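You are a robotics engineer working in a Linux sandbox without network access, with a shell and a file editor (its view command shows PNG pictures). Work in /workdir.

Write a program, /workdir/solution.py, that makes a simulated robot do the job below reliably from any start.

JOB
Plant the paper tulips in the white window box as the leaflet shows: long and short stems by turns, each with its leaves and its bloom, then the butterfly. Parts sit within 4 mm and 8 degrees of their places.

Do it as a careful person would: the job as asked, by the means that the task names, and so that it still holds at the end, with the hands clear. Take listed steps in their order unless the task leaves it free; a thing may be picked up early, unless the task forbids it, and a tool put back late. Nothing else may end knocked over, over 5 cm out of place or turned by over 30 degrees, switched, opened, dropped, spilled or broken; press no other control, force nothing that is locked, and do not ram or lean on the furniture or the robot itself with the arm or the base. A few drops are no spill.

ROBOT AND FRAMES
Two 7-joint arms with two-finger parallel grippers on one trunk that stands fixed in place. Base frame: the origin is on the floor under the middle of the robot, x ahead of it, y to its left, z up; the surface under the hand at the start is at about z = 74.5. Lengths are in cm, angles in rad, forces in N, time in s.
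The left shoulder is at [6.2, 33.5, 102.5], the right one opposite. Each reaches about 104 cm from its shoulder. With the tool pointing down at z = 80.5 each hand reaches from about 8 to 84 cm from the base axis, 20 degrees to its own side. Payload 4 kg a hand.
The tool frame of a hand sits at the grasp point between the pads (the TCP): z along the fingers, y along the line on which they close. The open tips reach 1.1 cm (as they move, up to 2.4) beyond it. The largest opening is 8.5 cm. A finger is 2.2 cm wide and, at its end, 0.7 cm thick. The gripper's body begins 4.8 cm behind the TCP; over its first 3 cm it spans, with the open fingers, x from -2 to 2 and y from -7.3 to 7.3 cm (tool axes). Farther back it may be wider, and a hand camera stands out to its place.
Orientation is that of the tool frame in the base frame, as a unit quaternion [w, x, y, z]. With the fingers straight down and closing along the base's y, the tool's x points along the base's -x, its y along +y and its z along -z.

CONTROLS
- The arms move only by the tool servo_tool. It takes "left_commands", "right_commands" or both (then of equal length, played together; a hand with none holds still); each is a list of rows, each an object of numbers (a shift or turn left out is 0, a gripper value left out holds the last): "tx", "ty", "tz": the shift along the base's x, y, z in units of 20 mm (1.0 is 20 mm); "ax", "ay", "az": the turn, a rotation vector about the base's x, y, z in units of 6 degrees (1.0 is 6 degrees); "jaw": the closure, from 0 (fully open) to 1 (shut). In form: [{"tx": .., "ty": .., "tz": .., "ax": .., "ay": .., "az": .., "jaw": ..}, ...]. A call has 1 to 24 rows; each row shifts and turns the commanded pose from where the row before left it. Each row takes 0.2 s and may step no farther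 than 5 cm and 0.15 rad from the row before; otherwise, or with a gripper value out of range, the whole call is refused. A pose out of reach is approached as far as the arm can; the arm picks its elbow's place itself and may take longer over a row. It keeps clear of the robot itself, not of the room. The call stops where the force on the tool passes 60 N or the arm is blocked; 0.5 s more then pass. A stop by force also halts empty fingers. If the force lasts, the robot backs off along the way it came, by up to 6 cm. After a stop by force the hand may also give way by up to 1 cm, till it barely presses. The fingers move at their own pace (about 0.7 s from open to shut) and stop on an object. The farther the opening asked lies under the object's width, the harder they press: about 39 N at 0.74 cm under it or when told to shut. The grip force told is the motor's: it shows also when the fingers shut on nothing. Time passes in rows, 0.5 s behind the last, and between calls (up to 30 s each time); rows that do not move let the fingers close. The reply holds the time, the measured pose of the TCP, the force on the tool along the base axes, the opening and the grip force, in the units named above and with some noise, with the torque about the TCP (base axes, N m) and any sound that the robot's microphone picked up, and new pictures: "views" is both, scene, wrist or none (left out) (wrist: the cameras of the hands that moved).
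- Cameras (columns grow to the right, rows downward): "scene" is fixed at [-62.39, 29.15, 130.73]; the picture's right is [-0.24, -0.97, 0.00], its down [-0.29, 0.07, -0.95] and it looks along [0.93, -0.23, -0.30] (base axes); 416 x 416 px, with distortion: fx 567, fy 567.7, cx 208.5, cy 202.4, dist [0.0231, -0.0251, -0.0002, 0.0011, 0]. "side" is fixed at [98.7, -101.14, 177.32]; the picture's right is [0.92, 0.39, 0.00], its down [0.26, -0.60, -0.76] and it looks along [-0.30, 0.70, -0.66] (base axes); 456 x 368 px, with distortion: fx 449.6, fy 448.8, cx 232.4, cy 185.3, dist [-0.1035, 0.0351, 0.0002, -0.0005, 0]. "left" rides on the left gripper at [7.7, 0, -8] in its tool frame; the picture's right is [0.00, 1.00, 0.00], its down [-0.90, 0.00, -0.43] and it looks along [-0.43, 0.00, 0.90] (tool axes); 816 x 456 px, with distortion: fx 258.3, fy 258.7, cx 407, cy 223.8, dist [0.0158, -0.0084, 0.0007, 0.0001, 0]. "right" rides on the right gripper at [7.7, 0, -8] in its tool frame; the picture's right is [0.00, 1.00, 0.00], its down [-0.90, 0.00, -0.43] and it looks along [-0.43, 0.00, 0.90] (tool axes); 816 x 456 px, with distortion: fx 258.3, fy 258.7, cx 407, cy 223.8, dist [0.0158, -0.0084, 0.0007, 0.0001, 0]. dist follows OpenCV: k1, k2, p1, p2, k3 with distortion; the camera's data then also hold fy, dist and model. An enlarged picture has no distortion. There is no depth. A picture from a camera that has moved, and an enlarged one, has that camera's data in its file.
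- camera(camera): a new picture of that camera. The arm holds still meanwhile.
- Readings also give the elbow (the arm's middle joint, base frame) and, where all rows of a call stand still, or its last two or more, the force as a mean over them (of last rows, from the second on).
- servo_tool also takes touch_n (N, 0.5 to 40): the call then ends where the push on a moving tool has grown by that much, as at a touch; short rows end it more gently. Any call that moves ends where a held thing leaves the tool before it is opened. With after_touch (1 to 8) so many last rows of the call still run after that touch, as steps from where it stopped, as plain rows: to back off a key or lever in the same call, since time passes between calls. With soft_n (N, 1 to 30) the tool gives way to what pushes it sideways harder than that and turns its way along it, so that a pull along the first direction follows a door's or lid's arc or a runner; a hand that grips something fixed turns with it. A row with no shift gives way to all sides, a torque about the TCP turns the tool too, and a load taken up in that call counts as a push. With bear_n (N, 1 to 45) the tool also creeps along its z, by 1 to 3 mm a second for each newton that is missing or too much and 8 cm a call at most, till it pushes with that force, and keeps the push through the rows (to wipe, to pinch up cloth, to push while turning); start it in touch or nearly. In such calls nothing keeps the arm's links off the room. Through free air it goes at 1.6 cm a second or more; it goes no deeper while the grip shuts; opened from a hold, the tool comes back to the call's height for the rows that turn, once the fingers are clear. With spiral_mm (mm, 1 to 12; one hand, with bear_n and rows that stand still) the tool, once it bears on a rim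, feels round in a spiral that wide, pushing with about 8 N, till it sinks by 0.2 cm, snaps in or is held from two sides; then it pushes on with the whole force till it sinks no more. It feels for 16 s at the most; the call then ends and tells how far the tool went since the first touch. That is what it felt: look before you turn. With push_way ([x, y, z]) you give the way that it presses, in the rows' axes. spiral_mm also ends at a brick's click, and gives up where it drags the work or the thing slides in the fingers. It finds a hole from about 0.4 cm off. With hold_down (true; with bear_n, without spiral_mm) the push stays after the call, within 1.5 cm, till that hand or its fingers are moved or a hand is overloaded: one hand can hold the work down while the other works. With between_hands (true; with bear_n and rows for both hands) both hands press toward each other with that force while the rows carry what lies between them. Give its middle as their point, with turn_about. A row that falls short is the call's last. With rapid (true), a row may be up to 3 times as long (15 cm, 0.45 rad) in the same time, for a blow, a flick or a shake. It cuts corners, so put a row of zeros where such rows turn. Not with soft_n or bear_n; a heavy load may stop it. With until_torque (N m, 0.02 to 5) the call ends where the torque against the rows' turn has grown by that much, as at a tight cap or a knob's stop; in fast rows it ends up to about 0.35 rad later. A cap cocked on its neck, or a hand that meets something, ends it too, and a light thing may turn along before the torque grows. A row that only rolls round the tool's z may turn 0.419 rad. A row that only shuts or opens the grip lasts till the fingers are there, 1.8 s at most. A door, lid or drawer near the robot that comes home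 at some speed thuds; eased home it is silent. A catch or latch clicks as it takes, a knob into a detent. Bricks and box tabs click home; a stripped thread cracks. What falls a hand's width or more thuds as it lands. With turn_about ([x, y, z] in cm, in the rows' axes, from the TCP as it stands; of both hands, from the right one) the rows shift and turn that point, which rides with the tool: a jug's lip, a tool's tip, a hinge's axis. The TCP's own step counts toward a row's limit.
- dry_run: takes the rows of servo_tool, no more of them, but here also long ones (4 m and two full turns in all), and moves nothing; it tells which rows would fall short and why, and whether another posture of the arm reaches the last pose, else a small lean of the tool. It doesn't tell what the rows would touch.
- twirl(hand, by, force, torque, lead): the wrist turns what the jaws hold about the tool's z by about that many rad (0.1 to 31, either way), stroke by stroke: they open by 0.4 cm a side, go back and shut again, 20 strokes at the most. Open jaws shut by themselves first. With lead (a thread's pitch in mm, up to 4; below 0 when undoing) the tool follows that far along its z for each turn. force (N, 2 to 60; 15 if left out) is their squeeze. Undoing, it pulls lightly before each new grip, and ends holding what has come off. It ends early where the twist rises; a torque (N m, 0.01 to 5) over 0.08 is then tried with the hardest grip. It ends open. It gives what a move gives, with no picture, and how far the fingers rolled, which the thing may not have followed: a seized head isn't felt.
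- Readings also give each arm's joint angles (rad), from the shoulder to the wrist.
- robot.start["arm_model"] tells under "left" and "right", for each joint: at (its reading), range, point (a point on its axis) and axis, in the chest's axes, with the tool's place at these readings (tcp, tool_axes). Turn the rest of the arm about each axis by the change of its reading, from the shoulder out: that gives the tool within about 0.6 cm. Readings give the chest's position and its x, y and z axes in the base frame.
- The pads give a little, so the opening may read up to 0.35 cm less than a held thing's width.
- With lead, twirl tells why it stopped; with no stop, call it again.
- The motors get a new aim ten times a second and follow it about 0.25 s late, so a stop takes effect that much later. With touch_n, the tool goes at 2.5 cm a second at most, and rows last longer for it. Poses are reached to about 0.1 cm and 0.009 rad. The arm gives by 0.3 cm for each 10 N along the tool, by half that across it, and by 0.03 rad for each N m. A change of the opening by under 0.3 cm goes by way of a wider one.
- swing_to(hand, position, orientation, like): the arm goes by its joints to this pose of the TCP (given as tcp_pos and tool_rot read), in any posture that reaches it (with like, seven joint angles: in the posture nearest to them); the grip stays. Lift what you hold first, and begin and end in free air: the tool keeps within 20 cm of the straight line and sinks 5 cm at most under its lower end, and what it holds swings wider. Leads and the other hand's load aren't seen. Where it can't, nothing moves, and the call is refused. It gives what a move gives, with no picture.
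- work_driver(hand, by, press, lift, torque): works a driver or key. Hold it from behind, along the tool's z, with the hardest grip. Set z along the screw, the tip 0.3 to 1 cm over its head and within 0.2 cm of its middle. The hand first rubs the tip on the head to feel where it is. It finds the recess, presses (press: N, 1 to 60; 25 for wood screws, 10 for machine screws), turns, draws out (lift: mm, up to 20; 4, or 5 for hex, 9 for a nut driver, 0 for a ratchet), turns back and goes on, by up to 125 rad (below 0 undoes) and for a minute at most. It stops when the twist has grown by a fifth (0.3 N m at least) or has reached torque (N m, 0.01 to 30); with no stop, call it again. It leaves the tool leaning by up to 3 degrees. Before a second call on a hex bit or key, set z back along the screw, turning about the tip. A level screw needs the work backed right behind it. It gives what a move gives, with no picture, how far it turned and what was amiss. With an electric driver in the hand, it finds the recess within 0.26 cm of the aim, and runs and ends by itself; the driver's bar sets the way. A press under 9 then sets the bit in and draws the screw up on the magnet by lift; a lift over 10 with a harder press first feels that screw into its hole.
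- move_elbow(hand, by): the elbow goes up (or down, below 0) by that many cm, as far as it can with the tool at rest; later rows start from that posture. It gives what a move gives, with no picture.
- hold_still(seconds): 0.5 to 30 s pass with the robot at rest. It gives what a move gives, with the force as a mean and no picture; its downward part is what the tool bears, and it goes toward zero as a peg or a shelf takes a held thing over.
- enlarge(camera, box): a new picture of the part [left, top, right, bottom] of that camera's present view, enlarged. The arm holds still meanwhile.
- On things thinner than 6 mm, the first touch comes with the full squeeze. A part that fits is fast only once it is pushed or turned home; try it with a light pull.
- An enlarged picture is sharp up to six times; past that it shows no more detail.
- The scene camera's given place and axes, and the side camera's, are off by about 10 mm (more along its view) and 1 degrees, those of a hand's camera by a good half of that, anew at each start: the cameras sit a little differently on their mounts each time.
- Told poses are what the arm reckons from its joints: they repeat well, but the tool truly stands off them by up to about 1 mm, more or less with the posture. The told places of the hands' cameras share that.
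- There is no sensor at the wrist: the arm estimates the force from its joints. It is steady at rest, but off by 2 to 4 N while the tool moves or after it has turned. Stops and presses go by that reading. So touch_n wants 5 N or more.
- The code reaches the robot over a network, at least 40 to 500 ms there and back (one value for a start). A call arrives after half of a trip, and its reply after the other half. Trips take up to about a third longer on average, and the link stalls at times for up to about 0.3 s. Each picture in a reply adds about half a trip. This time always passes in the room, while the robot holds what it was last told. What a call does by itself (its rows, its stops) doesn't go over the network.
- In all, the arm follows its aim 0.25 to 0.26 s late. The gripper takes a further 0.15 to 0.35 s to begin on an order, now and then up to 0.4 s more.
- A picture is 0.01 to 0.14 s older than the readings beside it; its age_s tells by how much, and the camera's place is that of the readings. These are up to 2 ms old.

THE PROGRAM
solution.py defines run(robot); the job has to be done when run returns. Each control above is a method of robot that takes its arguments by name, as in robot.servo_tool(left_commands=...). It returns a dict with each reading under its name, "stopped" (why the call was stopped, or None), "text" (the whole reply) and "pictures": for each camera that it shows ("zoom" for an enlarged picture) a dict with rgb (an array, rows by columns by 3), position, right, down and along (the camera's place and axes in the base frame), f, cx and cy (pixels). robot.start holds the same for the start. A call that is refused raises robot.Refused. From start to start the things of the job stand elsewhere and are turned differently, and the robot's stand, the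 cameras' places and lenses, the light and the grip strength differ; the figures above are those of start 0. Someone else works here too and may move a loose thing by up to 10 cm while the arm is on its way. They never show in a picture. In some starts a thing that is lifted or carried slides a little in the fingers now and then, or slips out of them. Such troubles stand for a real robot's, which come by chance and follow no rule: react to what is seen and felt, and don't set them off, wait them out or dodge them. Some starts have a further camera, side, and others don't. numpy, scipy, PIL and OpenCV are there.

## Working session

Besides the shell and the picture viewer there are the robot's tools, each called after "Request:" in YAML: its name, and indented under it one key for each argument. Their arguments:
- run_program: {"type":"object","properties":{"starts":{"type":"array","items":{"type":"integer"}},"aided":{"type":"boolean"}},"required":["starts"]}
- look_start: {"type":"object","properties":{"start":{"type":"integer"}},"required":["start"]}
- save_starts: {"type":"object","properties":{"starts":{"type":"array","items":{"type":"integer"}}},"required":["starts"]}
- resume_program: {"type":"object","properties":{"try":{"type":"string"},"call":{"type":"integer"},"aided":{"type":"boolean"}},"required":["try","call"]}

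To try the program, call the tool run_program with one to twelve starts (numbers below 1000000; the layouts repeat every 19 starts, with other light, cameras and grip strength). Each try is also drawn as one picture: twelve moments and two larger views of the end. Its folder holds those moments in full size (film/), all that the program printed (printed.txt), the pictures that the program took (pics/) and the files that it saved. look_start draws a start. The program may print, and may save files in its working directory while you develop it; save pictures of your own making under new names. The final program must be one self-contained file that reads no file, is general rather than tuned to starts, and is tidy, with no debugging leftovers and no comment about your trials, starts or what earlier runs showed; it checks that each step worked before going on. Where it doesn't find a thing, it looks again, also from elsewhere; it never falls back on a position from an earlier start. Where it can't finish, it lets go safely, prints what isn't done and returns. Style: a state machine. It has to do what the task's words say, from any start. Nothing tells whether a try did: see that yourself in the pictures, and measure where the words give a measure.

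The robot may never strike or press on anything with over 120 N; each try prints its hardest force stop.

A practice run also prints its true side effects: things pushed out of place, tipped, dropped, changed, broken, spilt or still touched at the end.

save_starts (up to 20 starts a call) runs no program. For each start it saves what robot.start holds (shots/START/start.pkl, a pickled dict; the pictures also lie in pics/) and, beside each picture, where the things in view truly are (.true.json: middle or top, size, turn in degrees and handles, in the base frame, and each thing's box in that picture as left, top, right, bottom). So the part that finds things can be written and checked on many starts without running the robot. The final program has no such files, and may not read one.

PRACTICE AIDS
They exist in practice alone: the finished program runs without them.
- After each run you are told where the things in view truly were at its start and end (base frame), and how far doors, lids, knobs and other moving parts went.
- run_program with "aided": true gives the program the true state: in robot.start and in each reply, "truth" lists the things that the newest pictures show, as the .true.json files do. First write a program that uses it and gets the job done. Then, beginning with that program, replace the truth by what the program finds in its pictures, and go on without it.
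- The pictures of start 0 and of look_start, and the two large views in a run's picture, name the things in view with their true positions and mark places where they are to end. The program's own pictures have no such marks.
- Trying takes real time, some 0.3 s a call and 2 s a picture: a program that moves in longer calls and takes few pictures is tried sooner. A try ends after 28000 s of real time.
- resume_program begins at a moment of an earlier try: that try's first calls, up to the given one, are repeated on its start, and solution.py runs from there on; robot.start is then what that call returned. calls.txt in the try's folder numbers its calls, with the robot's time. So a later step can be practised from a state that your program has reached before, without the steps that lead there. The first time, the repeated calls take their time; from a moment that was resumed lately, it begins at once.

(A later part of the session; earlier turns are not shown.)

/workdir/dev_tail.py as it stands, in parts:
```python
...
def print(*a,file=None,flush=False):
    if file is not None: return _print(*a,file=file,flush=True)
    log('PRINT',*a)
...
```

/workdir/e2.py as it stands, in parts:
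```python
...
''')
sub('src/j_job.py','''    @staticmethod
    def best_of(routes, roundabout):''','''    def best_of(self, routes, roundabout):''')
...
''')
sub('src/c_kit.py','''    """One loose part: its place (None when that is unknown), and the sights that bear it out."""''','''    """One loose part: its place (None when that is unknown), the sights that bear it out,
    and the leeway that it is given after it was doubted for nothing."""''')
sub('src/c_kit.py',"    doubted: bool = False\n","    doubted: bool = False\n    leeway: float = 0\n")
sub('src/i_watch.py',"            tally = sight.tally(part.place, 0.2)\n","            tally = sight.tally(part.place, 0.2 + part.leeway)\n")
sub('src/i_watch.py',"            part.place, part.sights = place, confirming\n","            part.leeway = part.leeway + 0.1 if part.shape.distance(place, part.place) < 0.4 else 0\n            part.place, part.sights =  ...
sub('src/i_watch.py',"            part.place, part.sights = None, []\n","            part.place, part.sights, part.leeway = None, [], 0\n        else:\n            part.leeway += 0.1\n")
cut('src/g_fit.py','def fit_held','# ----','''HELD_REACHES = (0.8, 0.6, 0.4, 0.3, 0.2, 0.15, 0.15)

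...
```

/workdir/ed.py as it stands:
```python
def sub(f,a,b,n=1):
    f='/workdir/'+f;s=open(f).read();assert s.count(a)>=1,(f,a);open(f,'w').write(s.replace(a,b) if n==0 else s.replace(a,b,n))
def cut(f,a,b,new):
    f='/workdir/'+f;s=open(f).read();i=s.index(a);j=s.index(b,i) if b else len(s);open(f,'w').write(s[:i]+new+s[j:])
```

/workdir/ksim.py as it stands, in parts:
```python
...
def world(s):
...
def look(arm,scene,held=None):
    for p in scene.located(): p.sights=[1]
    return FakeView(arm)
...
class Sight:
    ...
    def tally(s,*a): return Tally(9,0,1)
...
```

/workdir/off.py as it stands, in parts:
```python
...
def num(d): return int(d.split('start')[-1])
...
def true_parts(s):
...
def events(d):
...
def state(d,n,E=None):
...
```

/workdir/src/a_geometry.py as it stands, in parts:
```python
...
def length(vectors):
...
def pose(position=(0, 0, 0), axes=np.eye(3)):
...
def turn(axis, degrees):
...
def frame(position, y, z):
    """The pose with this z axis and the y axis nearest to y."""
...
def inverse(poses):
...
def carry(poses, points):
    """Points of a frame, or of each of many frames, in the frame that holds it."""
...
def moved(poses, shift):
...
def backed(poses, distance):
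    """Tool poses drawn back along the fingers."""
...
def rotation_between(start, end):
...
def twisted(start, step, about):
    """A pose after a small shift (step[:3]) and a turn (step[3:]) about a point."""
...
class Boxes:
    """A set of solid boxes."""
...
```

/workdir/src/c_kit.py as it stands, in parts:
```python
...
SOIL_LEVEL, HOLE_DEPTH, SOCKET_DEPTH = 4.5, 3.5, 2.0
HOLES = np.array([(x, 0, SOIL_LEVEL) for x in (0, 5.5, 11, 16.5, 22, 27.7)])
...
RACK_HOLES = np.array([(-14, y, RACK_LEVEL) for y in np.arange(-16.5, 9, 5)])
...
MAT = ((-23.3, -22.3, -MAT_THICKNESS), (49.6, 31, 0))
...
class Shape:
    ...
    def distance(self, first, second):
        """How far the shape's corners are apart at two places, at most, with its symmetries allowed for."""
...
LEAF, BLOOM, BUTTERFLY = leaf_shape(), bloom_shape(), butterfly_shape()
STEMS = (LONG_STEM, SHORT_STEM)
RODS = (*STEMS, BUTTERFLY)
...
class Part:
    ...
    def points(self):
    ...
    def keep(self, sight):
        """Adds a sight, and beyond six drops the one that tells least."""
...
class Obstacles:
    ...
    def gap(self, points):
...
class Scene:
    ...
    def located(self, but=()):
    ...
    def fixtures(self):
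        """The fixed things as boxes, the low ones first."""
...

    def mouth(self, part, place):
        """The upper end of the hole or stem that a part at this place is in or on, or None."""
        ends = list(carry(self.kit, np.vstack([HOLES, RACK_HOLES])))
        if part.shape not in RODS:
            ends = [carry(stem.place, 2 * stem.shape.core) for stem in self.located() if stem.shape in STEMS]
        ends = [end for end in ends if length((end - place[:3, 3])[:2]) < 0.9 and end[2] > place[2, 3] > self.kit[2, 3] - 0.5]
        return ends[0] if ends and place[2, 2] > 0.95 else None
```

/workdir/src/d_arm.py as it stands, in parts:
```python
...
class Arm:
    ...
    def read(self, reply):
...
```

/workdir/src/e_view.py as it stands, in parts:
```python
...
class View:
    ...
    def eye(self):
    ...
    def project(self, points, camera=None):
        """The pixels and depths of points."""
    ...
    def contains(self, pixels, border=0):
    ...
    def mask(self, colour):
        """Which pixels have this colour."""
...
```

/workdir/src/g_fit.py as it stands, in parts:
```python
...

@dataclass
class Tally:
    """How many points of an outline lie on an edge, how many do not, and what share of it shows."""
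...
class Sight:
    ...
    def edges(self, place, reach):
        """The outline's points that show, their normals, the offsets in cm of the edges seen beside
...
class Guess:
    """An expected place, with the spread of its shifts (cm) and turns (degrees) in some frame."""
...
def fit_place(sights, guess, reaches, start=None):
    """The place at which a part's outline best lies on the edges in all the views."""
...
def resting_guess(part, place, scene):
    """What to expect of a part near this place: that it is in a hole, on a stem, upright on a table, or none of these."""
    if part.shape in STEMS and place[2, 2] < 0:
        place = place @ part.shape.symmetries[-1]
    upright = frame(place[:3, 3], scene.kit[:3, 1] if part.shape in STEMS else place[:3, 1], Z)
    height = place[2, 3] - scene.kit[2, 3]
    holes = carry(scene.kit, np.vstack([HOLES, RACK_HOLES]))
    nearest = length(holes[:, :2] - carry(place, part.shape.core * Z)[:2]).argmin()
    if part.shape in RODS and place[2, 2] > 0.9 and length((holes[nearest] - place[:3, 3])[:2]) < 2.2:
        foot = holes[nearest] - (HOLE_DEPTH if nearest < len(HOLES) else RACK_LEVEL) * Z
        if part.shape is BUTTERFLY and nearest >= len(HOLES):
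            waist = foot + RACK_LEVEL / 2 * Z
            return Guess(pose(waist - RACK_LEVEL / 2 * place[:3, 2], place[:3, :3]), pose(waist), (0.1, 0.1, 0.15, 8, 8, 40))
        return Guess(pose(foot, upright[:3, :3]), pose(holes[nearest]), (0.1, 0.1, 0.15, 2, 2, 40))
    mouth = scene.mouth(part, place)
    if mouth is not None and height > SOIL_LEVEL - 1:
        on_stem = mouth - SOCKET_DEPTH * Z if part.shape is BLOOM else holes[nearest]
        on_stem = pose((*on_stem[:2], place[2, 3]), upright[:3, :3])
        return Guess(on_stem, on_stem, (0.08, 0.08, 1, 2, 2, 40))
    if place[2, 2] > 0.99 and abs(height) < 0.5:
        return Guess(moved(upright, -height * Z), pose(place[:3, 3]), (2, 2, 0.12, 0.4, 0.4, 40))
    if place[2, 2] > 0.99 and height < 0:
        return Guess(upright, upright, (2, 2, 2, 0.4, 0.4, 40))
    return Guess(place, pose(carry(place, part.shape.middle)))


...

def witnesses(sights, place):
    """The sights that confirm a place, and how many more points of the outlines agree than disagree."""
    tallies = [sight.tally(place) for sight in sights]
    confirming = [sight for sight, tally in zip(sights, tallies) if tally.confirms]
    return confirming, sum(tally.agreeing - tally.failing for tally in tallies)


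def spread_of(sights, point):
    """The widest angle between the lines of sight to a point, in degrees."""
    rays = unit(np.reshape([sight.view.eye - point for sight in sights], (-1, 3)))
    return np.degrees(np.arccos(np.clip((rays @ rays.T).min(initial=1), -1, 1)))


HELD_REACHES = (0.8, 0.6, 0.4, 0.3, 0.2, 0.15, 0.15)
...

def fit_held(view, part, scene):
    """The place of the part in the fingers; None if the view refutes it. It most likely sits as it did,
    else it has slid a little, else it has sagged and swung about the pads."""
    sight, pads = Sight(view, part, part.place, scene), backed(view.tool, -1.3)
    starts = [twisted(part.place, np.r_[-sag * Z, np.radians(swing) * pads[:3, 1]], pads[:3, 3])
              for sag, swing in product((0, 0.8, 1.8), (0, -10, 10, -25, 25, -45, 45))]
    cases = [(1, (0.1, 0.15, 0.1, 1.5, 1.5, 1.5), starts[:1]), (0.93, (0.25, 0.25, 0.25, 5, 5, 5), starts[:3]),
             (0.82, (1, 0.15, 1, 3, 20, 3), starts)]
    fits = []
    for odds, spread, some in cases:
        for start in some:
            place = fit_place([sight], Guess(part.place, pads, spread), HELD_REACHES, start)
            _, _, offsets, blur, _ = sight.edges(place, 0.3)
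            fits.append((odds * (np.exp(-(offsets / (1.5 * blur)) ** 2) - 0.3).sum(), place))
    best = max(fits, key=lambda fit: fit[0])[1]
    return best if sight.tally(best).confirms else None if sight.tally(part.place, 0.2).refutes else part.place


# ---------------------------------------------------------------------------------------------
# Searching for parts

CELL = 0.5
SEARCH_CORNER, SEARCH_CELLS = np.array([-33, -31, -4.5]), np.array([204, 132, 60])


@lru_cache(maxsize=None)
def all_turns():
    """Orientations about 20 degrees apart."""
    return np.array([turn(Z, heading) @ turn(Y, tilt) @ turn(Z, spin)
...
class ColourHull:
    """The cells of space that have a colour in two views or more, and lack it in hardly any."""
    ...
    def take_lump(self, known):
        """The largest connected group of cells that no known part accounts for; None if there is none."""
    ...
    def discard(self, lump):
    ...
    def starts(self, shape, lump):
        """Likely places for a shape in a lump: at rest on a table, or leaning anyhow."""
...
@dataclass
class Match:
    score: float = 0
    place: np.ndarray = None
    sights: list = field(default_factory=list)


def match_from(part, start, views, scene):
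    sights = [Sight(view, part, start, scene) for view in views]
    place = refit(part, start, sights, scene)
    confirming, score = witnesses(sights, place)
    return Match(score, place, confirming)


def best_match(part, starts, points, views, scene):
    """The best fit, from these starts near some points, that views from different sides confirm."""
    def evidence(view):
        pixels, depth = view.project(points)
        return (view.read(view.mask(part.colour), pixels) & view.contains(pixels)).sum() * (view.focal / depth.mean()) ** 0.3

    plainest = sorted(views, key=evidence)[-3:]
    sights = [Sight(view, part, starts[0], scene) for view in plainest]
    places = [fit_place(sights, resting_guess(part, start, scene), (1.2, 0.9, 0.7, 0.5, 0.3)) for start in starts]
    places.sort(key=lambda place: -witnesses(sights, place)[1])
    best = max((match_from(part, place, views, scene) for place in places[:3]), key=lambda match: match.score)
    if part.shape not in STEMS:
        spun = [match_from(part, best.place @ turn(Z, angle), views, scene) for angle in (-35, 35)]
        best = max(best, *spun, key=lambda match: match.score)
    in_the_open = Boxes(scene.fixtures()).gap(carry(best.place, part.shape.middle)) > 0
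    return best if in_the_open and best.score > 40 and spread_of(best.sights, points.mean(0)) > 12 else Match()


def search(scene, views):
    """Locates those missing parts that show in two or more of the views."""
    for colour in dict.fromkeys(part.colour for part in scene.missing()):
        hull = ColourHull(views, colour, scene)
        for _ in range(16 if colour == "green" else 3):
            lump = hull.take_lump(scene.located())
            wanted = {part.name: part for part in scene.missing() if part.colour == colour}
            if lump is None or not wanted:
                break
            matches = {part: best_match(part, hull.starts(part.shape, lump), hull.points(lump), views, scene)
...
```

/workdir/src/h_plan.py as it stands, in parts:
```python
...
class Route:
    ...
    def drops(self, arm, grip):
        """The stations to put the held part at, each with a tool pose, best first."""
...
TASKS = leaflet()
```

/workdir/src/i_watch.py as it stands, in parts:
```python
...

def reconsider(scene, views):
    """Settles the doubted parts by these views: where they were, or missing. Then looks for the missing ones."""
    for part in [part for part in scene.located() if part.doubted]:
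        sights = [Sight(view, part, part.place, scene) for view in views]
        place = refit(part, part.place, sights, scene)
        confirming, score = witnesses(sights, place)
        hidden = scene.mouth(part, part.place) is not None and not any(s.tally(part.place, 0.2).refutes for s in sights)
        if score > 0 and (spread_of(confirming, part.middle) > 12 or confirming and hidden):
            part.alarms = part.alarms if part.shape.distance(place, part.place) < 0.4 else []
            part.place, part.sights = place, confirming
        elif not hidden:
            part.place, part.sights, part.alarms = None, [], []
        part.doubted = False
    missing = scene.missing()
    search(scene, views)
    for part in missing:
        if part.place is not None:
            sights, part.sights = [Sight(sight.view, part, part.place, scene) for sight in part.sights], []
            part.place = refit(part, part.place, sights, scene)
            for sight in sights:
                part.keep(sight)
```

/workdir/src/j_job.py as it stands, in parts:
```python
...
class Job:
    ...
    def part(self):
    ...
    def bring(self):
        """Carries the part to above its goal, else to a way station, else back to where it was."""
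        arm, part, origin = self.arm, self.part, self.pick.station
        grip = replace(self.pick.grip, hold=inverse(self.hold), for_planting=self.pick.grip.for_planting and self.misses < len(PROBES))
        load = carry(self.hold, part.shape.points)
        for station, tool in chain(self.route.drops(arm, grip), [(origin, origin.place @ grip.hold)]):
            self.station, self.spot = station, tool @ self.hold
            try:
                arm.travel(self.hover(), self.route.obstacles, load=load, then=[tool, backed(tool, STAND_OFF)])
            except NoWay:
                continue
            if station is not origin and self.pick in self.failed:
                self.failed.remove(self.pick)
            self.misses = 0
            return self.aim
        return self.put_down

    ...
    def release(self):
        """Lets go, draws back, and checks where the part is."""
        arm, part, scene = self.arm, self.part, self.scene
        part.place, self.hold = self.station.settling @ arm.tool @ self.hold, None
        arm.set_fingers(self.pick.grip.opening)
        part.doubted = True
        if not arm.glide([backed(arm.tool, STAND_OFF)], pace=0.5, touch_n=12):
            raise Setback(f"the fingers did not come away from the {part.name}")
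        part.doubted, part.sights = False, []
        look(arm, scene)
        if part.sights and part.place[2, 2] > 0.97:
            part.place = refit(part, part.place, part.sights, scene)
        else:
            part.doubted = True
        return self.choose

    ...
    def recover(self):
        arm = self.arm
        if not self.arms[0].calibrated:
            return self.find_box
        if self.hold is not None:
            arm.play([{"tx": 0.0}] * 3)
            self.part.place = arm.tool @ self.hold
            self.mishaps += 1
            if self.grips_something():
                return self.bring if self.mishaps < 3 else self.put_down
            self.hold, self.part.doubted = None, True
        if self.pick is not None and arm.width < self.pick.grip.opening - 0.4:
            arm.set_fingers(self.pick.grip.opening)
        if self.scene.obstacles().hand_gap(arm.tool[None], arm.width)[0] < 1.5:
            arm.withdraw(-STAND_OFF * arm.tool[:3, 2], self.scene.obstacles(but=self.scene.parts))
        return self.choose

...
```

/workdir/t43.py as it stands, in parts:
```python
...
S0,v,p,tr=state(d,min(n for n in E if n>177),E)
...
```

View /workdir/tmp/a.png

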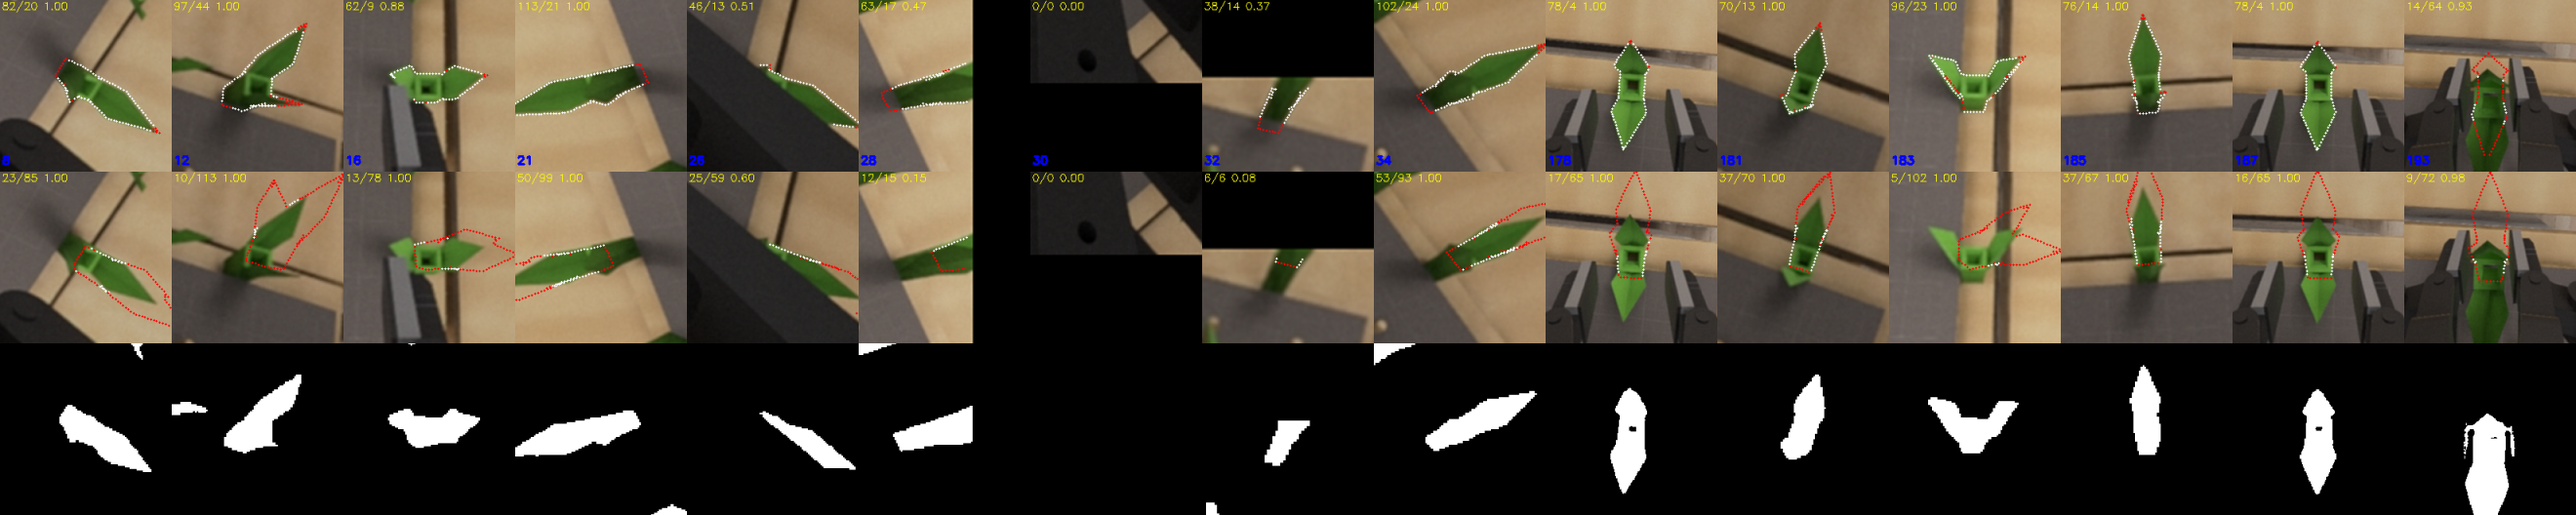

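```bash
cd /workdir; cat >> t43.py <<'E'
prev=None
for n in sorted(E):
    if n>202: break
    Q=E[n][5][k]
    if Q is not None and (prev is None or not np.allclose(Q,prev)): print(n,carry(inverse(S0.kit),Q[:3,3]),'tilt %.0f'%np.degrees(np.arccos(Q[2,2])),'dist %.2f'%LEAF.distance(Q,P))
    prev=Q
E
OMP_NUM_THREADS=1 timeout 550 python t43.py; grep -A22 "^1[67][0-9] .*choose leaf" runs/015_start4/log.txt | cut -c1-170
```

```text
[5, 8, 10, 12, 14, 16, 21, 24, 26, 28, 30, 32, 34, 36, 42, 45, 53, 55, 62, 65, 73, 75, 81, 84, 92, 94, 100, 103, 110, 112, 118, 121, 129, 131, 135, 138, 141, 152, 156, 160, 163, 168, 176, 178, 181, 183, 185, 187, 193, 201, 202, 208, 209]
[ 50.21 -14.5   -0.92]
36 [ 49.37 -14.52  -0.62] tilt 56 dist 6.60
187 [ 49.27 -14.56  -0.49] tilt 58 dist 6.63
193 [ 49.32 -14.6    2.41] tilt 60 dist 7.43
201 [11.03 -0.04 18.36] tilt 0 dist 48.51
176 391s choose leaf pair [ 51.7 -14.4   0.9] cost 1.4 right w 2.55 tilt 24 az 12 
177 396s verify choose err [ 1.57 -1.33 -1.25] tilt 55.9/0 yaw -129/47.0 
178 396s choose -> inspect [('leaf pair', array([ 51.7, -14.4,   0.9]))] 
178 410s inspect missing [] 
185 410s choose leaf pair [ 51.6 -14.5   1. ] cost 1.5 right w 2.55 tilt 22 az 3 
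186 414s verify grasp err [ 1.54 -1.4  -1.41] tilt 59.6/0 yaw -132/47.0 
187 420s grasp width 2.55 
   held 193 None
190 423s lift SETBACK the leaf pair does not show in the fingers
PRINT lift: the leaf pair does not show in the fingers
194 446s bring aim goal tilt 80 az 90 
   held 201 None
   held 202 None
199 447s aim SETBACK the leaf pair does not show in the fingers
PRINT aim: the leaf pair does not show in the fingers
203 455s bring aim goal tilt 80 az 90 
   held 208 None
   held 209 None
206 456s aim SETBACK the leaf pair does not show in the fingers
PRINT aim: the leaf pair does not show in the fingers
   stop 212 the force on the tool changed by as much [65.91 -8.08 85.41] [-3.6 -1.1  0. ]
212 474s release 0 [array([0.9, 0.8])] err [ 3.53 -3.89  0.88] tilt 0.1/0 yaw -44/135.0 
215 474s choose -> inspect [('long stem', array([11. ,  0. ,  9.1])), ('long stem', array([22.1,  0.1,  9. ])), ('leaf pair', array([10.8, -0.2,  8.1]))] 
```

```bash
cd /workdir; cat > t44.py <<'E'
from off import *
d='runs/015_start4';E=events(d)
S,_,_,_=state(d,36,E);V=[]
for n in sorted(E):
    if n<36: _,v,_,_=state(d,n,E);v.arm.camera_error=E[36][6];V.append(v)
p=min((q for q in S.parts if q.shape is LEAF),key=lambda q:length(carry(inverse(S.kit),q.middle)-(51,-14,1)));p.place=None
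T=[q for q in true_parts(4) if q.shape is LEAF and q.place is not None];P=min(T,key=lambda q:length(carry(inverse(S.kit),q.middle)-(51,-14,1))).place
hull=ColourHull(V,'green',S)
for i in range(3):
    lump=hull.take_lump(S.located())
    if lump is None: break
    pts=hull.points(lump);print(len(lump),carry(inverse(S.kit),pts).min(0),carry(inverse(S.kit),pts).max(0))
    if length(pts.mean(0)-P[:3,3])<8:
        for st in hull.starts(LEAF,lump):
            m=match_from(p,st,V,S);print('  start d %.1f tilt %.0f z %.1f-> d %.1f score %d'%(LEAF.distance(st,P),np.degrees(np.arccos(st[2,2])),st[2,3]-S.kit[2,3],LEAF.distance(m.place,P),m.score))
        m=match_from(p,P,V,S);print('true',m.score,LEAF.distance(m.place,P))
        m=best_match(p,hull.starts(LEAF,lump),pts,V,S);print('best',m.score,m.place is not None and LEAF.distance(m.place,P))
    hull.discard(lump)
E
OMP_NUM_THREADS=1 timeout 550 python t44.py
```

```text
722 [ 46.5 -15.5  -2. ] [ 54.5 -13.5   8.5]
  start d 1.0 tilt 0 z 0.0-> d 0.7 score 278
  start d 2.2 tilt 0 z -1.0-> d 0.8 score 250
  start d 8.0 tilt 84 z 2.4-> d 9.2 score -857
  start d 8.3 tilt 84 z 2.4-> d 7.9 score -569
  start d 7.2 tilt 70 z 1.0-> d 7.1 score 102
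  start d 5.8 tilt 70 z 2.0-> d 5.7 score 51
  start d 9.5 tilt 110 z 2.5-> d 8.7 score 150
  start d 5.9 tilt 50 z 0.0-> d 5.4 score 253
  start d 4.3 tilt 50 z 1.0-> d 4.1 score -35
true 533 0.11439609625357339
best 278 6.463029231361121
180 [43.5 12.5  4. ] [48. 17.  9.]
150 [47.5 15.5  0. ] [51.  19.5  5.5]
```

```bash
cd /workdir; ls runs | tr '\n' ' '; grep -H "slipped\|sound\|leaves the tool\|left the" runs/01[2-5]*/log.txt | cut -c1-200; grep -B6 -A8 "does not show" runs/015_start13/log.txt | cut -c1-170; echo; awk '/held/ {print FILENAME, $0}' runs/01[45]*/log.txt | python -c "
import sys,re
for l in sys.stdin:
    m=re.search(r'foot \[(.*?)\] rot \[(.*?)\]',l)
    if m:
        f=[abs(float(x)) for x in m[1].split()];r=[abs(float(x)) for x in m[2].split()]
        if max(f)>.6 or max(r)>7: print(l[:170].rstrip())
"
```

```text
002_start9 003_start9 004_start9 005_start9 006_start9 007_start9 008_start0 008_start9 009_start9 010_start0 010_start3 011_start1 011_start10 011_start13 011_start14 011_start16 011_start17 011_start2 011_start7 011_start8 011_start9 012_start0 012_start12 012_start5 013_start0 013_start1 013_start10 013_start13 013_start2 013_start3 013_start5 013_start6 013_start7 013_start8 014_start0 014_start11 014_start14 014_start15 014_start16 014_start4 015_start10 015_start12 015_start13 015_start4 015_start8 015_start9 runs/013_start7/log.txt:   stop 137 the held thing left the tool; the comman [ 73.05 -25.27  99.21] [ 1.6  1.3 -2.1]
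runs/013_start7/log.txt:   sound 137 ['heard: thud']
runs/013_start7/log.txt:136 273s bring SETBACK stopped on the way (stopped in row 15 (right hand): the held thing left the tool; the commanded pose is now the measured one)
runs/013_start8/log.txt:   stop 282 the held thing left the tool; the comman [ 85.14 -63.42  76.92] [ 1.5  1.8 -1.6]
runs/013_start8/log.txt:   stop 341 the held thing left the tool; the comman [ 86.77 -64.74  75.8 ] [ 1.3 -1.7  1.9]
runs/013_start8/log.txt:   stop 357 the held thing left the tool; the comman [ 87.71 -65.56  76.45] [ 0.1 -0.2  0.4]
runs/013_start8/log.txt:   stop 373 the held thing left the tool; the comman [ 88.1  -65.92  75.82] [-0.6 -1.7  0.4]
runs/013_start8/log.txt:   stop 560 the held thing left the tool; the comman [ 40.59 -15.8   85.18] [-0.3 -0.1  0. ]
runs/013_start8/log.txt:   sound 560 ['heard: thud']
runs/013_start8/log.txt:562 1288s aim SETBACK the butterfly has slipped out
runs/014_start11/log.txt:   stop 382 the held thing left the tool; the comman [ 35.32 -10.86  83.08] [ 0.9 -0.4  1.6]
runs/014_start4/log.txt:   stop 563 the held thing left the tool; the comman [62.28 20.86 88.9 ] [ 2.2 -1.2 -1.9]
runs/014_start4/log.txt:   sound 563 ['heard: thud']
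214 455s push_home release left [-0.05 -0.01 -0.06] f [0.7 0.4 0.2] 
217 460s release 1 [array([0.04, 0.2 ])] err [-0.07 -0.06 -0.02] tilt 0.2/0 yaw -45/-45.0 
220 460s choose leaf pair [43.7 16.8  2.8] cost 8.7 right w 0.7 tilt 62 az 62 cpu 54
221 495s verify grasp err [-0.03  0.04  0.03] tilt 0.4/0 yaw -152/29.0 
222 501s grasp width 0.59 
   held 229 None
226 504s lift SETBACK the leaf pair does not show in the fingers
PRINT lift: the leaf pair does not show in the fingers
   refused 232 swing_to it found no way there; nothing moved
   refused 233 swing_to it found no way there; nothing moved
230 520s bring aim stage [35.  -9.5  0. ] up 1.00 tilt 62 az 14 
   held 238 51/1 0.54 foot [ 0.22 -0.03  0.08] rot [-11.4   2.   10.8] err [-0.12 -0.04  0.02] tilt 8.1/8 yaw 148/-33.0
   held 241 50/2 0.54 foot [ 0.   -0.05 -0.02] rot [-0.2 -0.   0.2] err [-0.06 -0.04  0.01] tilt 0.1/1 yaw 161/-19.0
243 532s release 1 [] err [-0.05 -0.14 -0.02] tilt 0.1/0 yaw 162/-18.0 
246 532s choose leaf pair [35.2 -9.6  2.8] cost 0.8 right w 2.55 tilt 42 az 116 
247 539s verify grasp err [-0.15 -0.09  0.06] tilt 0.2/0 yaw 162/-18.0 

runs/014_start0/log.txt    held 81 51/1 0.85 foot [-0.01  0.06  0.72] rot [-0.1  2.5 -0.2] err [-0.11 -0.06 -0.7 ] tilt 2.5/0 yaw -37/-45.0
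runs/014_start16/log.txt    held 270 48/3 0.54 foot [0.14 0.15 0.33] rot [-13.3   3.1  10.5] err [ 0.12  0.01 -0.05] tilt 9.2/10 yaw -153/-154.0
runs/014_start16/log.txt    held 308 78/25 0.97 foot [ 0.3   0.01 -0.44] rot [-0.2  7.5  0.2] err [-0.13  0.26  0.28] tilt 7.4/0 yaw -111/-21.0
runs/014_start4/log.txt    held 367 76/13 0.96 foot [ 0.29  0.02 -0.18] rot [-0.6 15.9  0. ] err [ 0.18  0.74 -0.32] tilt 16.0/0 yaw 163/-18.0
runs/014_start4/log.txt    held 403 26/10 0.35 foot [-0.43 -0.19 -0.42] rot [-7.4 -3.3  7.7] err [ 0.15 -0.01  0.48] tilt 84.7/86 yaw -159/6.0
runs/015_start10/log.txt    held 297 59/4 0.34 foot [ 0.2   0.61 -0.34] rot [ 6.2 -8.  -4.2] err [ 0.14 -0.03 -0.11] tilt 114.3/107 yaw 86/-100.0
runs/015_start10/log.txt    held 303 66/7 0.37 foot [-1.09  0.66  0.74] rot [ 7.2  7.8 -3. ] err [ 0.16 -0.03 -0.9 ] tilt 76.0/84 yaw -43/175.0
runs/015_start12/log.txt    held 41 42/1 0.78 foot [-0.    0.01  0.75] rot [-0.1  2.1 -0. ] err [ 0.07 -0.18 -0.65] tilt 2.2/0 yaw -47/-45.0
runs/015_start12/log.txt    held 243 72/13 0.77 foot [-0.    0.9   0.98] rot [-7.3 -0.9  2.2] err [ 0.05 -0.26 -0.05] tilt 32.8/29 yaw -51/130.0
runs/015_start13/log.txt    held 238 51/1 0.54 foot [ 0.22 -0.03  0.08] rot [-11.4   2.   10.8] err [-0.12 -0.04  0.02] tilt 8.1/8 yaw 148/-33.0
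runs/015_start4/log.txt    held 62 41/6 0.84 foot [-0.01  0.08  0.83] rot [-0.3  2.2 -0.1] err [-0.09 -0.01 -0.72] tilt 2.2/0 yaw -58/-45.0
runs/015_start4/log.txt    held 81 39/3 0.81 foot [ 0.08 -0.07  0.69] rot [-0.1  0.7  0.2] err [ 0.06  0.07 -0.58] tilt 0.6/0 yaw -39/-45.0
runs/015_start8/log.txt    held 290 99/2 0.56 foot [ 0.28 -0.14 -0.2 ] rot [ -2.6 -11.3   0.7] err [-0.08  0.02 -0.37] tilt 116.2/107 yaw 149/143.0
runs/015_start8/log.txt    held 294 100/6 0.57 foot [-0.7  -0.1   0.45] rot [-0.7 11.2  0.4] err [-0.07 -0.14 -0.48] tilt 74.1/75 yaw -71/-74.0
runs/015_start9/log.txt    held 84 47/0 0.76 foot [-0.02  0.06  0.88] rot [0.3 2.5 0. ] err [-0.03 -0.12 -0.8 ] tilt 2.6/0 yaw -39/-45.0
runs/015_start9/log.txt    held 251 69/11 0.45 foot [ 0.19 -0.44 -0.65] rot [ -6.2 -10.9   3. ] err [-0.32 -0.2  -0.09] tilt 115.5/105 yaw 143/146.0
runs/015_start9/log.txt    held 258 66/5 0.38 foot [-0.75 -0.38  0.88] rot [-2.7 14.4  2. ] err [-0.02 -0.2  -0.42] tilt 72.0/75 yaw -66/-80.0
runs/015_start9/log.txt    held 283 45/2 0.47 foot [-0.13  0.43 -0.05] rot [  5.9  -0.8 -11.7] err [ 0.02 -0.08  0.04] tilt 82.2/82 yaw -28/-27.0
```

```bash
cd /workdir; cat > e.py <<'E'
from ed import *
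# threaded parts sit on their hole's axis
cut('src/c_kit.py','    def mouth(self, part, place):',None,'''    def mouth(self, part, place):
        """The upper end of the hole or stem that a part at this place is in or on, or None."""
        ends = list(carry(self.kit, np.vstack([HOLES, RACK_HOLES])))
        if part.shape not in RODS:
            ends = [carry(stem.place, 2 * stem.shape.core) for stem in self.located() if stem.shape in STEMS]
        ends = [end for end in ends if length((end - place[:3, 3])[:2]) < 0.9 and end[2] > place[2, 3] > self.kit[2, 3] - 0.5]
        return ends[0] if ends and place[2, 2] > 0.95 else None

    def threaded(self, part, place):
        """The place made true to the box's hole, for a part that the hole or its stem guides; else as it is."""
        mouth = self.mouth(part, place)
        if mouth is None or place[2, 2] < 0.99 or mouth[2] < max(place[2, 3] + 1.2, self.kit[2, 3] + SOIL_LEVEL - 0.5):
            return place
        return frame((*mouth[:2], place[2, 3]), place[:3, 1], Z)


''')
cut('src/g_fit.py',"        return Guess(on_stem, on_stem, (0.08","def witnesses",'''        return Guess(on_stem, on_stem, (0.2, 0.2, 1, 2, 2, 40))
    spot = carry(inverse(scene.kit), place[:3, 3])[:2]
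    if place[2, 2] > 0.99 and abs(height) < 0.5 and min(*(spot - MAT[0][:2]), *(MAT[1][:2] - spot)) > 1.5:
        return Guess(moved(upright, -height * Z), pose(place[:3, 3]), (2, 2, 0.12, 0.4, 0.4, 40))
    if place[2, 2] > 0.99 and height < 0.5:
        return Guess(upright, upright, (2, 2, 2, 0.4, 0.4, 40))
    return Guess(place, pose(carry(place, part.shape.middle)))


def refit(part, place, sights, scene):
    """The part's place by these sights, starting from a rough one."""
    for reaches in ((0.9, 0.7, 0.5, 0.4), (0.3, 0.2, 0.15, 0.15)):
        place = fit_place(sights, resting_guess(part, place, scene), reaches)
    return scene.threaded(part, place)


''')
sub('src/g_fit.py','''        on_stem = mouth - SOCKET_DEPTH * Z if part.shape is BLOOM else holes[nearest]
        on_stem = pose((*on_stem[:2], place[2, 3]), upright[:3, :3])
''','''        on_stem = pose((*mouth[:2], place[2, 3]), upright[:3, :3])
''')
E
python e.py; tail -5 src/c_kit.py; head -8 src/d_arm.py
cat > t45.py <<'E'
"""search benchmark"""
from off import *
exec(open('ksim.py').read().split('class Refused')[0].split('import traceback')[1])
def survey(d):
    E=events(d);n0=next(n for n in sorted(E) if E[n][5][0] is not None or E[n][5][6] is not None)
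    S,_,_,_=state(d,n0,E);V=[]
    for n in [n for n in sorted(E) if n<n0][-13:]:
        _,v,_,_=state(d,n,E);v.arm.camera_error=E[n0][6];V.append(v)
    W=world(num(d))
    for p in S.parts:
        q=next(q for q in W if q.shape is p.shape and q.colour==p.colour);W.remove(q);p.place=q.place
    for p in S.parts:
        if p.shape is not BUTTERFLY: p.place=refit(p,p.place,[Sight(v,p,p.place,S) for v in V],S)
        else: p.place=max((match_from(p,P,V,S) for P in [p.place,p.place@turn(Z,180)]+[x for x in E[n0][5][-1:] if x is not None]),key=lambda m:m.score).place
    return S,V
def share(p,P,V,S):
    T=[Sight(v,p,P,S).tally(P) for v in V];a=sum(t.agreeing for t in T);return a/max(1,a+sum(t.failing for t in T))
if __name__=='__main__':
  rng=np.random.default_rng(0)
  for d in sys.argv[1:]:
    S,V=survey(d);ref={p:p.place for p in S.parts};print(d,'ref shares',np.array([share(p,p.place,V,S) for p in S.parts]))
    t0=time.process_time()
    for p in S.parts: p.place=None
    search(S,V)
    def judge(p,V): return ('missing',) if p.place is None else (min(p.shape.distance(p.place,P) for q,P in ref.items() if q.name==p.name),share(p,p.place,V,S))
    print('  all views %.0fs'%(time.process_time()-t0),[(p.name,np.round(j,2) if len(j)>1 else j) for p in S.parts for j in [judge(p,V)] if len(j)==1 or j[0]>.7])
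    out=[];t0=time.process_time();cnt=0
    for p in S.parts: p.place=ref[p]
    for p in S.parts[5:]:
        good=[v for v in V if Sight(v,p,ref[p],S).tally(ref[p]).shown>.7 and length(v.eye-p.middle)<52]
        if len(good)<3: continue
        some=[good[i] for i in rng.choice(len(good),3,replace=False)];p.place=None;search(S,some);j=judge(p,some);cnt+=1
        if len(j)==1 or j[0]>.7: out.append((p.name,np.round(j,2) if len(j)>1 else j,'ref %.2f'%share(p,ref[p],some,S)))
        p.place=ref[p]
    print('  triplets %d %.0fs'%(cnt,time.process_time()-t0),out,flush=True)
E
export OMP_NUM_THREADS=1; (timeout 570 python t45.py runs/015_start{4,8,9} > tmp/b1.txt 2>&1 &  timeout 570 python t45.py runs/015_start{10,12,13} > tmp/b2.txt 2>&1; wait); cat tmp/b1.txt tmp/b2.txt
```

```text
        if mouth is None or place[2, 2] < 0.99 or mouth[2] < max(place[2, 3] + 1.2, self.kit[2, 3] + SOIL_LEVEL - 0.5):
            return place
        return frame((*mouth[:2], place[2, 3]), place[:3, 1], Z)


# ---------------------------------------------------------------------------------------------
# Moving an arm


class Setback(Exception):
    """A step did not work."""


runs/015_start4 ref shares [0.99 0.99 0.98 0.98 0.99 0.9  0.79 0.91 0.87 0.83 0.98 0.93 0.95 0.96 0.95 0.8 ]
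  all views 36s []
  triplets 11 15s []
runs/015_start8 ref shares [0.98 0.99 0.98 1.   0.98 0.89 0.86 0.88 0.78 0.85 0.93 0.92 0.92 0.95 0.98 0.84]
  all views 41s []
  triplets 10 13s []
runs/015_start9 ref shares [0.99 0.99 0.99 1.   0.99 0.92 0.88 0.93 0.91 0.9  0.93 0.96 0.92 0.95 0.94 0.78]
  all views 42s []
  triplets 10 18s []
runs/015_start10 ref shares [0.99 0.99 0.99 0.99 0.99 0.88 0.9  0.89 0.89 0.9  0.94 0.96 0.91 0.91 0.96 0.88]
  all views 35s []
  triplets 11 13s []
runs/015_start12 ref shares [0.99 0.98 0.99 0.99 0.99 0.86 0.9  0.92 0.72 0.89 0.96 0.95 0.93 0.96 0.97 0.93]
  all views 39s []
  triplets 9 14s []
runs/015_start13 ref shares [0.98 0.97 0.99 1.   0.99 0.9  0.87 0.91 0.88 0.9  0.97 0.95 0.95 0.95 0.96 0.6 ]
  all views 40s [('butterfly', ('missing',))]
  triplets 11 21s [('butterfly', ('missing',), 'ref 0.64')]
```

```bash
cd /workdir; cat > e.py <<'E'
from ed import *
cut('src/g_fit.py','def witnesses','def spread_of','')
cut('src/g_fit.py','def fit_held','# ------','''def fit_held(view, part, scene):
    """The place of the part in the fingers; None if the view refutes it. It most likely sits as it did,
    else it has slid a little, else it has sagged and swung about the pads, else it sits askew."""
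    sight, pads = Sight(view, part, part.place, scene), backed(view.tool, -1.3)

    def slid(sag, *degrees):
        return twisted(part.place, np.r_[-sag * Z, pads[:3, :3] @ np.radians(degrees)], pads[:3, 3])

    def merit(place):
        _, _, offsets, blur, _ = sight.edges(place, 0.3)
        return (np.exp(-(offsets / (1.5 * blur)) ** 2) - 0.3).sum()

    swung = [slid(sag, 0, swing, 0) for sag, swing in product((0, 0.8, 1.8), (0, -10, 10, -25, 25, -45, 45))]
    askew = [slid(0, *degrees) for degrees in product((0, -14, 14), repeat=3)]
    usual = [(1, (0.1, 0.15, 0.1, 1.5, 1.5, 1.5), swung[:1]), (0.93, (0.25, 0.25, 0.25, 5, 5, 5), swung[:3]),
             (0.82, (1, 0.15, 1, 3, 20, 3), swung)]
    for cases in (usual, [(1, (0.4, 0.3, 0.4, 15, 15, 15), askew)]):
        fits = [(odds, fit_place([sight], Guess(part.place, pads, spread), HELD_REACHES, start))
                for odds, spread, starts in cases for start in starts]
        best = max(fits, key=lambda fit: fit[0] * merit(fit[1]))[1]
        if sight.tally(best).confirms:
            return best
        if not sight.tally(part.place, 0.2).refutes:
            return part.place
    return None


''')
cut('src/g_fit.py','@dataclass\nclass Match',None,'''class Match:
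    """A part's best fit to some views from a rough place, and how well the views bear it out."""

    def __init__(self, part, start, views, scene):
        self.part, self.views, self.scene = part, views, scene
        sights = [Sight(view, part, start, scene) for view in views]
        self.place = refit(part, start, sights, scene)
        tallies = [sight.tally(self.place) for sight in sights]
        self.sights = [sight for sight, tally in zip(sights, tallies) if tally.confirms]
        self.agreeing, self.failing = sum(t.agreeing for t in tallies), sum(t.failing for t in tallies)
        self.score, self.middle = self.agreeing - self.failing, carry(self.place, part.shape.middle)

    @property
    def passes(self):
        """Whether views from different sides confirm it."""
        in_the_open = Boxes(self.scene.fixtures()).gap(self.middle) > 0
        return in_the_open and self.score > 40 and spread_of(self.sights, self.middle) > 12

    @property
    def convinces(self):
        return self.passes and self.agreeing > 4 * self.failing

    def improved(self, hops):
        """The best of this match and those from places near it. The hops are in the part's frame."""
        starts = [self.place @ twisted(np.eye(4), hop, self.part.shape.middle) for hop in hops]
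        return best_of([self, *(Match(self.part, start, self.views, self.scene) for start in starts)])

    def adopt(self):
        self.part.place, self.part.sights = self.place, []
        for sight in self.sights:
            self.part.keep(sight)


SPINS = np.outer((-0.6, 0.6), np.eye(6)[5])
HOPS = np.vstack([size * np.eye(6) for size in (-1, 1)] + [size * np.eye(6)[3:] for size in (-0.5, 0.5)])


def best_of(matches):
    return max(matches, key=lambda match: match.score)


def best_match(part, starts, points, views, scene):
    """The best match from these starts near some points."""
    def evidence(view):
        pixels, depth = view.project(points)
        return (view.read(view.mask(part.colour), pixels) & view.contains(pixels)).sum() * (view.focal / depth.mean()) ** 0.3

    sights = [Sight(view, part, starts[0], scene) for view in sorted(views, key=evidence)[-3:]]
    places = [fit_place(sights, resting_guess(part, start, scene), (1.2, 0.9, 0.7, 0.5, 0.3)) for start in starts]
    places.sort(key=lambda place: sum(t.failing - t.agreeing for t in (sight.tally(place) for sight in sights)))
    best = best_of(Match(part, place, views, scene) for place in places[:3])
    return best if part.shape in STEMS else best.improved(SPINS)


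def search(scene, views):
    """Locates those missing parts that show in two or more of the views."""
    for colour in dict.fromkeys(part.colour for part in scene.missing()):
        hull = ColourHull(views, colour, scene)
        for _ in range(16 if colour == "green" else 3):
            lump = hull.take_lump(scene.located())
            wanted = {part.name: part for part in scene.missing() if part.colour == colour}
            if lump is None or not wanted:
                break
            points = hull.points(lump)
            match = best_of(best_match(part, hull.starts(part.shape, lump) + likely_places(part, points, scene), points, views, scene)
                            for part in wanted.values())
            for _ in range(2):
                if match.sights and not match.convinces:
                    match = match.improved(HOPS)
            if match.passes:
                Match(match.part, match.place, views, scene).adopt()
            if match.part.place is None:
                hull.discard(lump)


def likely_places(part, points, scene):
    """Of the places that the leaflet gives for such a part, those near the points."""
    places = [scene.kit @ task.place for task in TASKS if task.name == part.name]
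    return [place for place in places if length(points - carry(place, part.shape.core)).min() < 2]


''')
cut('src/i_watch.py','def reconsider',None,'''def reconsider(scene, views):
    """Settles the doubted parts by these views, and looks for the missing ones.

    A part in a hole or on a stem is taken to be there unless the views speak against it.
    A loose one that fits poorly where it was is searched for afresh."""
    doubted, fallbacks = [part for part in scene.located() if part.doubted], []
    for part in doubted:
        former, match = part.place, Match(part, part.place, views, scene)
        tallies = [Sight(view, part, former, scene).tally(former, 0.2) for view in views]
        guided = scene.mouth(part, former) is not None and sum(t.confirms - t.refutes for t in tallies) >= 0
        if match.convinces or guided and match.sights and match.score > 0:
            match.adopt()
        elif not guided:
            part.place, part.sights = None, []
            fallbacks.append(match)
        if part.place is None or part.shape.distance(part.place, former) > 0.4:
            part.alarms = []
        part.doubted = False
    missing = scene.missing()
    search(scene, views)
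    for match in fallbacks:
        if match.part.place is None and match.passes and all(length(match.middle - other.middle) > 2 for other in scene.located()):
            match.adopt()
    for part in missing:
        if part.place is not None:
            Match(part, part.place, views, scene).adopt()


''')
sub('src/g_fit.py','''            if match.passes:
                Match(match.part, match.place, views, scene).adopt()
            if match.part.place is None:
                hull.discard(lump)''','''            if match.passes:
                match.adopt()
            else:
                hull.discard(lump)''')
E
python e.py; cat >> off.py <<'E'
def match_from(p,P,V,S): return Match(p,P,V,S)
E
cat > t46.py <<'E'
from off import *
d='runs/015_start4';E=events(d)
S,_,_,_=state(d,36,E)
p=min((q for q in S.parts if q.shape is LEAF),key=lambda q:length(carry(inverse(S.kit),q.middle)-(51,-14,1)));P0=p.place
T=[q for q in true_parts(4) if q.shape is LEAF and q.place is not None];P=min(T,key=lambda q:length(carry(inverse(S.kit),q.middle)-(51,-14,1))).place
for ns in ([n for n in sorted(E) if n<36],[181,183,185]):
    V=[]
    for n in ns: _,v,_,_=state(d,n,E);v.arm.camera_error=E[36][6];V.append(v)
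    m=Match(p,P0,V,S)
    for i in range(3):
        print(m.agreeing,m.failing,m.passes,m.convinces,LEAF.distance(m.place,P));t0=time.time();m=m.improved(HOPS);print('%.1fs'%(time.time()-t0))
    p.place=P0;p.doubted=True;t0=time.time();reconsider(S,V);print('reconsider',LEAF.distance(p.place,P),time.time()-t0)
d='runs/015_start13';E=events(d)
for n in (229,238):
    S,v,p,tr=state(d,n,E);Q=fit_held(v,p,S);print(n,Q is not None and (np.degrees(rotation_between(inverse(v.tool)@p.place,inverse(v.tool)@Q)),Sight(v,p,Q,S).tally(Q)))
E
OMP_NUM_THREADS=1 timeout 550 python t46.py
```

```text
599 322 True False 6.5655487391711
3.8s
723 190 True False 0.11379615361261093
4.3s
725 190 True False 0.0904784949981374
4.2s
reconsider 0.11437539284830343 12.28365421295166
199 118 True False 6.627055490593442
1.4s
210 120 True False 6.822704673985191
1.2s
243 43 True True 0.12387452192847415
1.1s
reconsider 0.12380037878548575 1.7778229713439941
229 (array([-12.49,   2.1 ,  10.84]), Tally(agreeing=56, failing=2, shown=np.float64(0.5858585858585859)))
238 (array([-11.37,   2.01,  10.82]), Tally(agreeing=51, failing=1, shown=np.float64(0.5416666666666666)))
```

```bash
cd /workdir; cat > e.py <<'E'
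from ed import *
sub('src/j_job.py','''        part.doubted, part.sights = False, []
        look(arm, scene)
        if part.sights and part.place[2, 2] > 0.97:
            part.place = refit(part, part.place, part.sights, scene)
        else:
            part.doubted = True
        return self.choose''','''        part.doubted, part.sights, part.place = False, [], scene.threaded(part, part.place)
        look(arm, scene)
        if not part.sights or part.place[2, 2] < 0.97:
            part.doubted = True
            return self.choose
        seen = refit(part, part.place, part.sights, scene)
        if self.station is not self.route.goal or part.shape.distance(seen, part.place) > 0.5:
            part.place = seen
        return self.choose''')
sub('src/j_job.py','''        for station, tool in chain(self.route.drops(arm, grip), [(origin, origin.place @ grip.hold)]):''','''        drops = self.route.drops(arm, grip) if self.mishaps < 2 else []
        for station, tool in chain(drops, [(origin, origin.place @ grip.hold)]):''')
sub('src/j_job.py','''            self.misses = 0
            return self.aim
''','''            self.misses = 0
            return self.aim if self.mishaps < 3 else self.put_down
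''')
sub('src/j_job.py','''return self.bring if self.mishaps < 3 else self.put_down''','''return self.bring if self.mishaps < 4 else self.put_down''')
E
python e.py; ./build.sh; sed -n 120,140p ksim.py; sed -n 1,60p src/b_robot.py
```

```text
2381 solution.py
    c=np.array(RB.carry).reshape(-1,3);off=((c[:,0]<-24)|(c[:,1]<-23)&(c[:,0]<53)).mean() if len(c) else 0
    txt=buf.getvalue().strip().split('\n');ok='planted' in txt[-1]
    pickle.dump(NW,open(f'/workdir/tmp/nw{n}{tag}.pkl','wb'))
    head='%s L%d%s picks %d t %d swings %d gap %s carry n %d z %.0f/%.0f off %.2f cpu %d %s'%('OK ' if ok else 'BAD',n,tag,JOB.npick,RB.t,RB.swings,RB.min,len(c),c[:,2].mean() if len(c) else 0,c[:,2].max(initial=0),off,time.process_time()-t0,dict(Counter(RB.log)) or '')
    return ok,head,OUT[:24]+txt[:-1][:6]+([] if ok else txt[-1:])
if __name__=='__main__':
    for n in map(int,sys.argv[1:]):
        ok,h,o=simulate(n);print(h);print('\n'.join(o),flush=True)
# ---------------------------------------------------------------------------------------------
# The robot's build

UPPER_ARM, FOREARM, HAND_LENGTH = 42.08, 31.44, 30.95
SHOULDERS = {"right": np.array([6, -33, 102.48]), "left": np.array([6, 33, 102.48])}
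JOINT_SENSE = {"right": np.array([1, 1, -1, 1, -1, 1, -1]), "left": np.array([-1, 1, 1, 1, 1, 1, 1])}
JOINT_LOW = np.array([-3.054, -2.199, -3.054, 0.035, -3.054, -2.042, -3.054])
JOINT_HIGH = np.array([3.054, 2.199, 3.054, 2.53, 3.054, 2.042, 3.054])
ELBOW_SWIVELS = np.radians(np.arange(-60, 61, 15))
ARM_RADIUS = 5.5
FULL_OPENING = 8.52
PAD_LENGTH, PAD_WIDTH = 3.75, 2.2
CAMERA_MOUNT = frame((7.7, 0, -8), (-0.9026, 0, -0.4305), (-0.4305, 0, 0.9026))


def tip_reach(opening):
    """How far the finger tips reach beyond the TCP at this opening."""
    return np.sqrt(5.75 ** 2 - (opening / 2 - 0.56) ** 2) - 3.3


@lru_cache(maxsize=None)
def hand_shape(opening):
    """The hand as boxes in the tool frame. The first two are the pads."""
    inner, tip = opening / 2, tip_reach(opening)
    crank = 0.8 * (1 - opening / FULL_OPENING)
    rocker = (3.06 + 3.17 * np.cos(crank - 0.12), -8.35 + 3.17 * np.sin(crank - 0.12))
    knuckle = (inner + 2.56, tip - 5.1)

    def link(start, end, half_width, half_thickness):
        start, end = np.r_[0, start], np.r_[0, end]
        half = np.array([half_width, half_thickness, length(end - start) / 2 + 0.4])
        return frame((start + end) / 2, np.cross(end - start, X), end - start), half

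    finger = [
        block((-1.1, inner, tip - PAD_LENGTH), (1.1, inner + 0.75, tip)),
        block((-0.8, inner + 0.7, tip - 4.4), (0.8, inner + 1.45, tip - 1.3)),
        link((inner + 0.8, tip - 4.45), knuckle, 1.35, 0.55),
        link(knuckle, rocker, 1.35, 0.55),
        link((inner + 0.76, tip - 4.45), (1.32, -7.75), 1.95, 0.55),
    ]
    both = [(side @ place, half) for place, half in finger for side in (np.eye(4), turn(Z, 180))]
    return Boxes(both + [
        block((-2, -2.4, -7), (2, 2.4, -4.6)),
        block((-2, -6.0, -9.6), (2, 6.0, -6.2)),
        block((-3.8, -4.3, -14), (3.8, 4.3, -7.8)),
        block((6.2, -1.4, -12), (9.8, 1.4, -6.6)),
        block((-4.7, -4.8, -19), (9.2, 4.8, -11.8)),
        block((-5.9, -2.5, -14.5), (0, 2.5, -10.6)),
        block((-4.6, -4.6, -HAND_LENGTH - 3), (4.6, 4.6, -14)),
    ])


def arm_frames(side, joints):
    """The tool's pose, and each joint's axis and a point on it."""
    axes, place = np.eye(3), SHOULDERS[side]
    joint_axes, joint_points = np.empty((7, 3)), np.empty((7, 3))
    hand = 1 if side == "right" else -1
    links = ((0, 0), (-1.18, 0), (0, UPPER_ARM), (1.28, 0), (0, FOREARM), (0, 0), (0, HAND_LENGTH))
    for i, (aside, onward) in enumerate(links):
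        angle = joints[i] * JOINT_SENSE[side][i]
```

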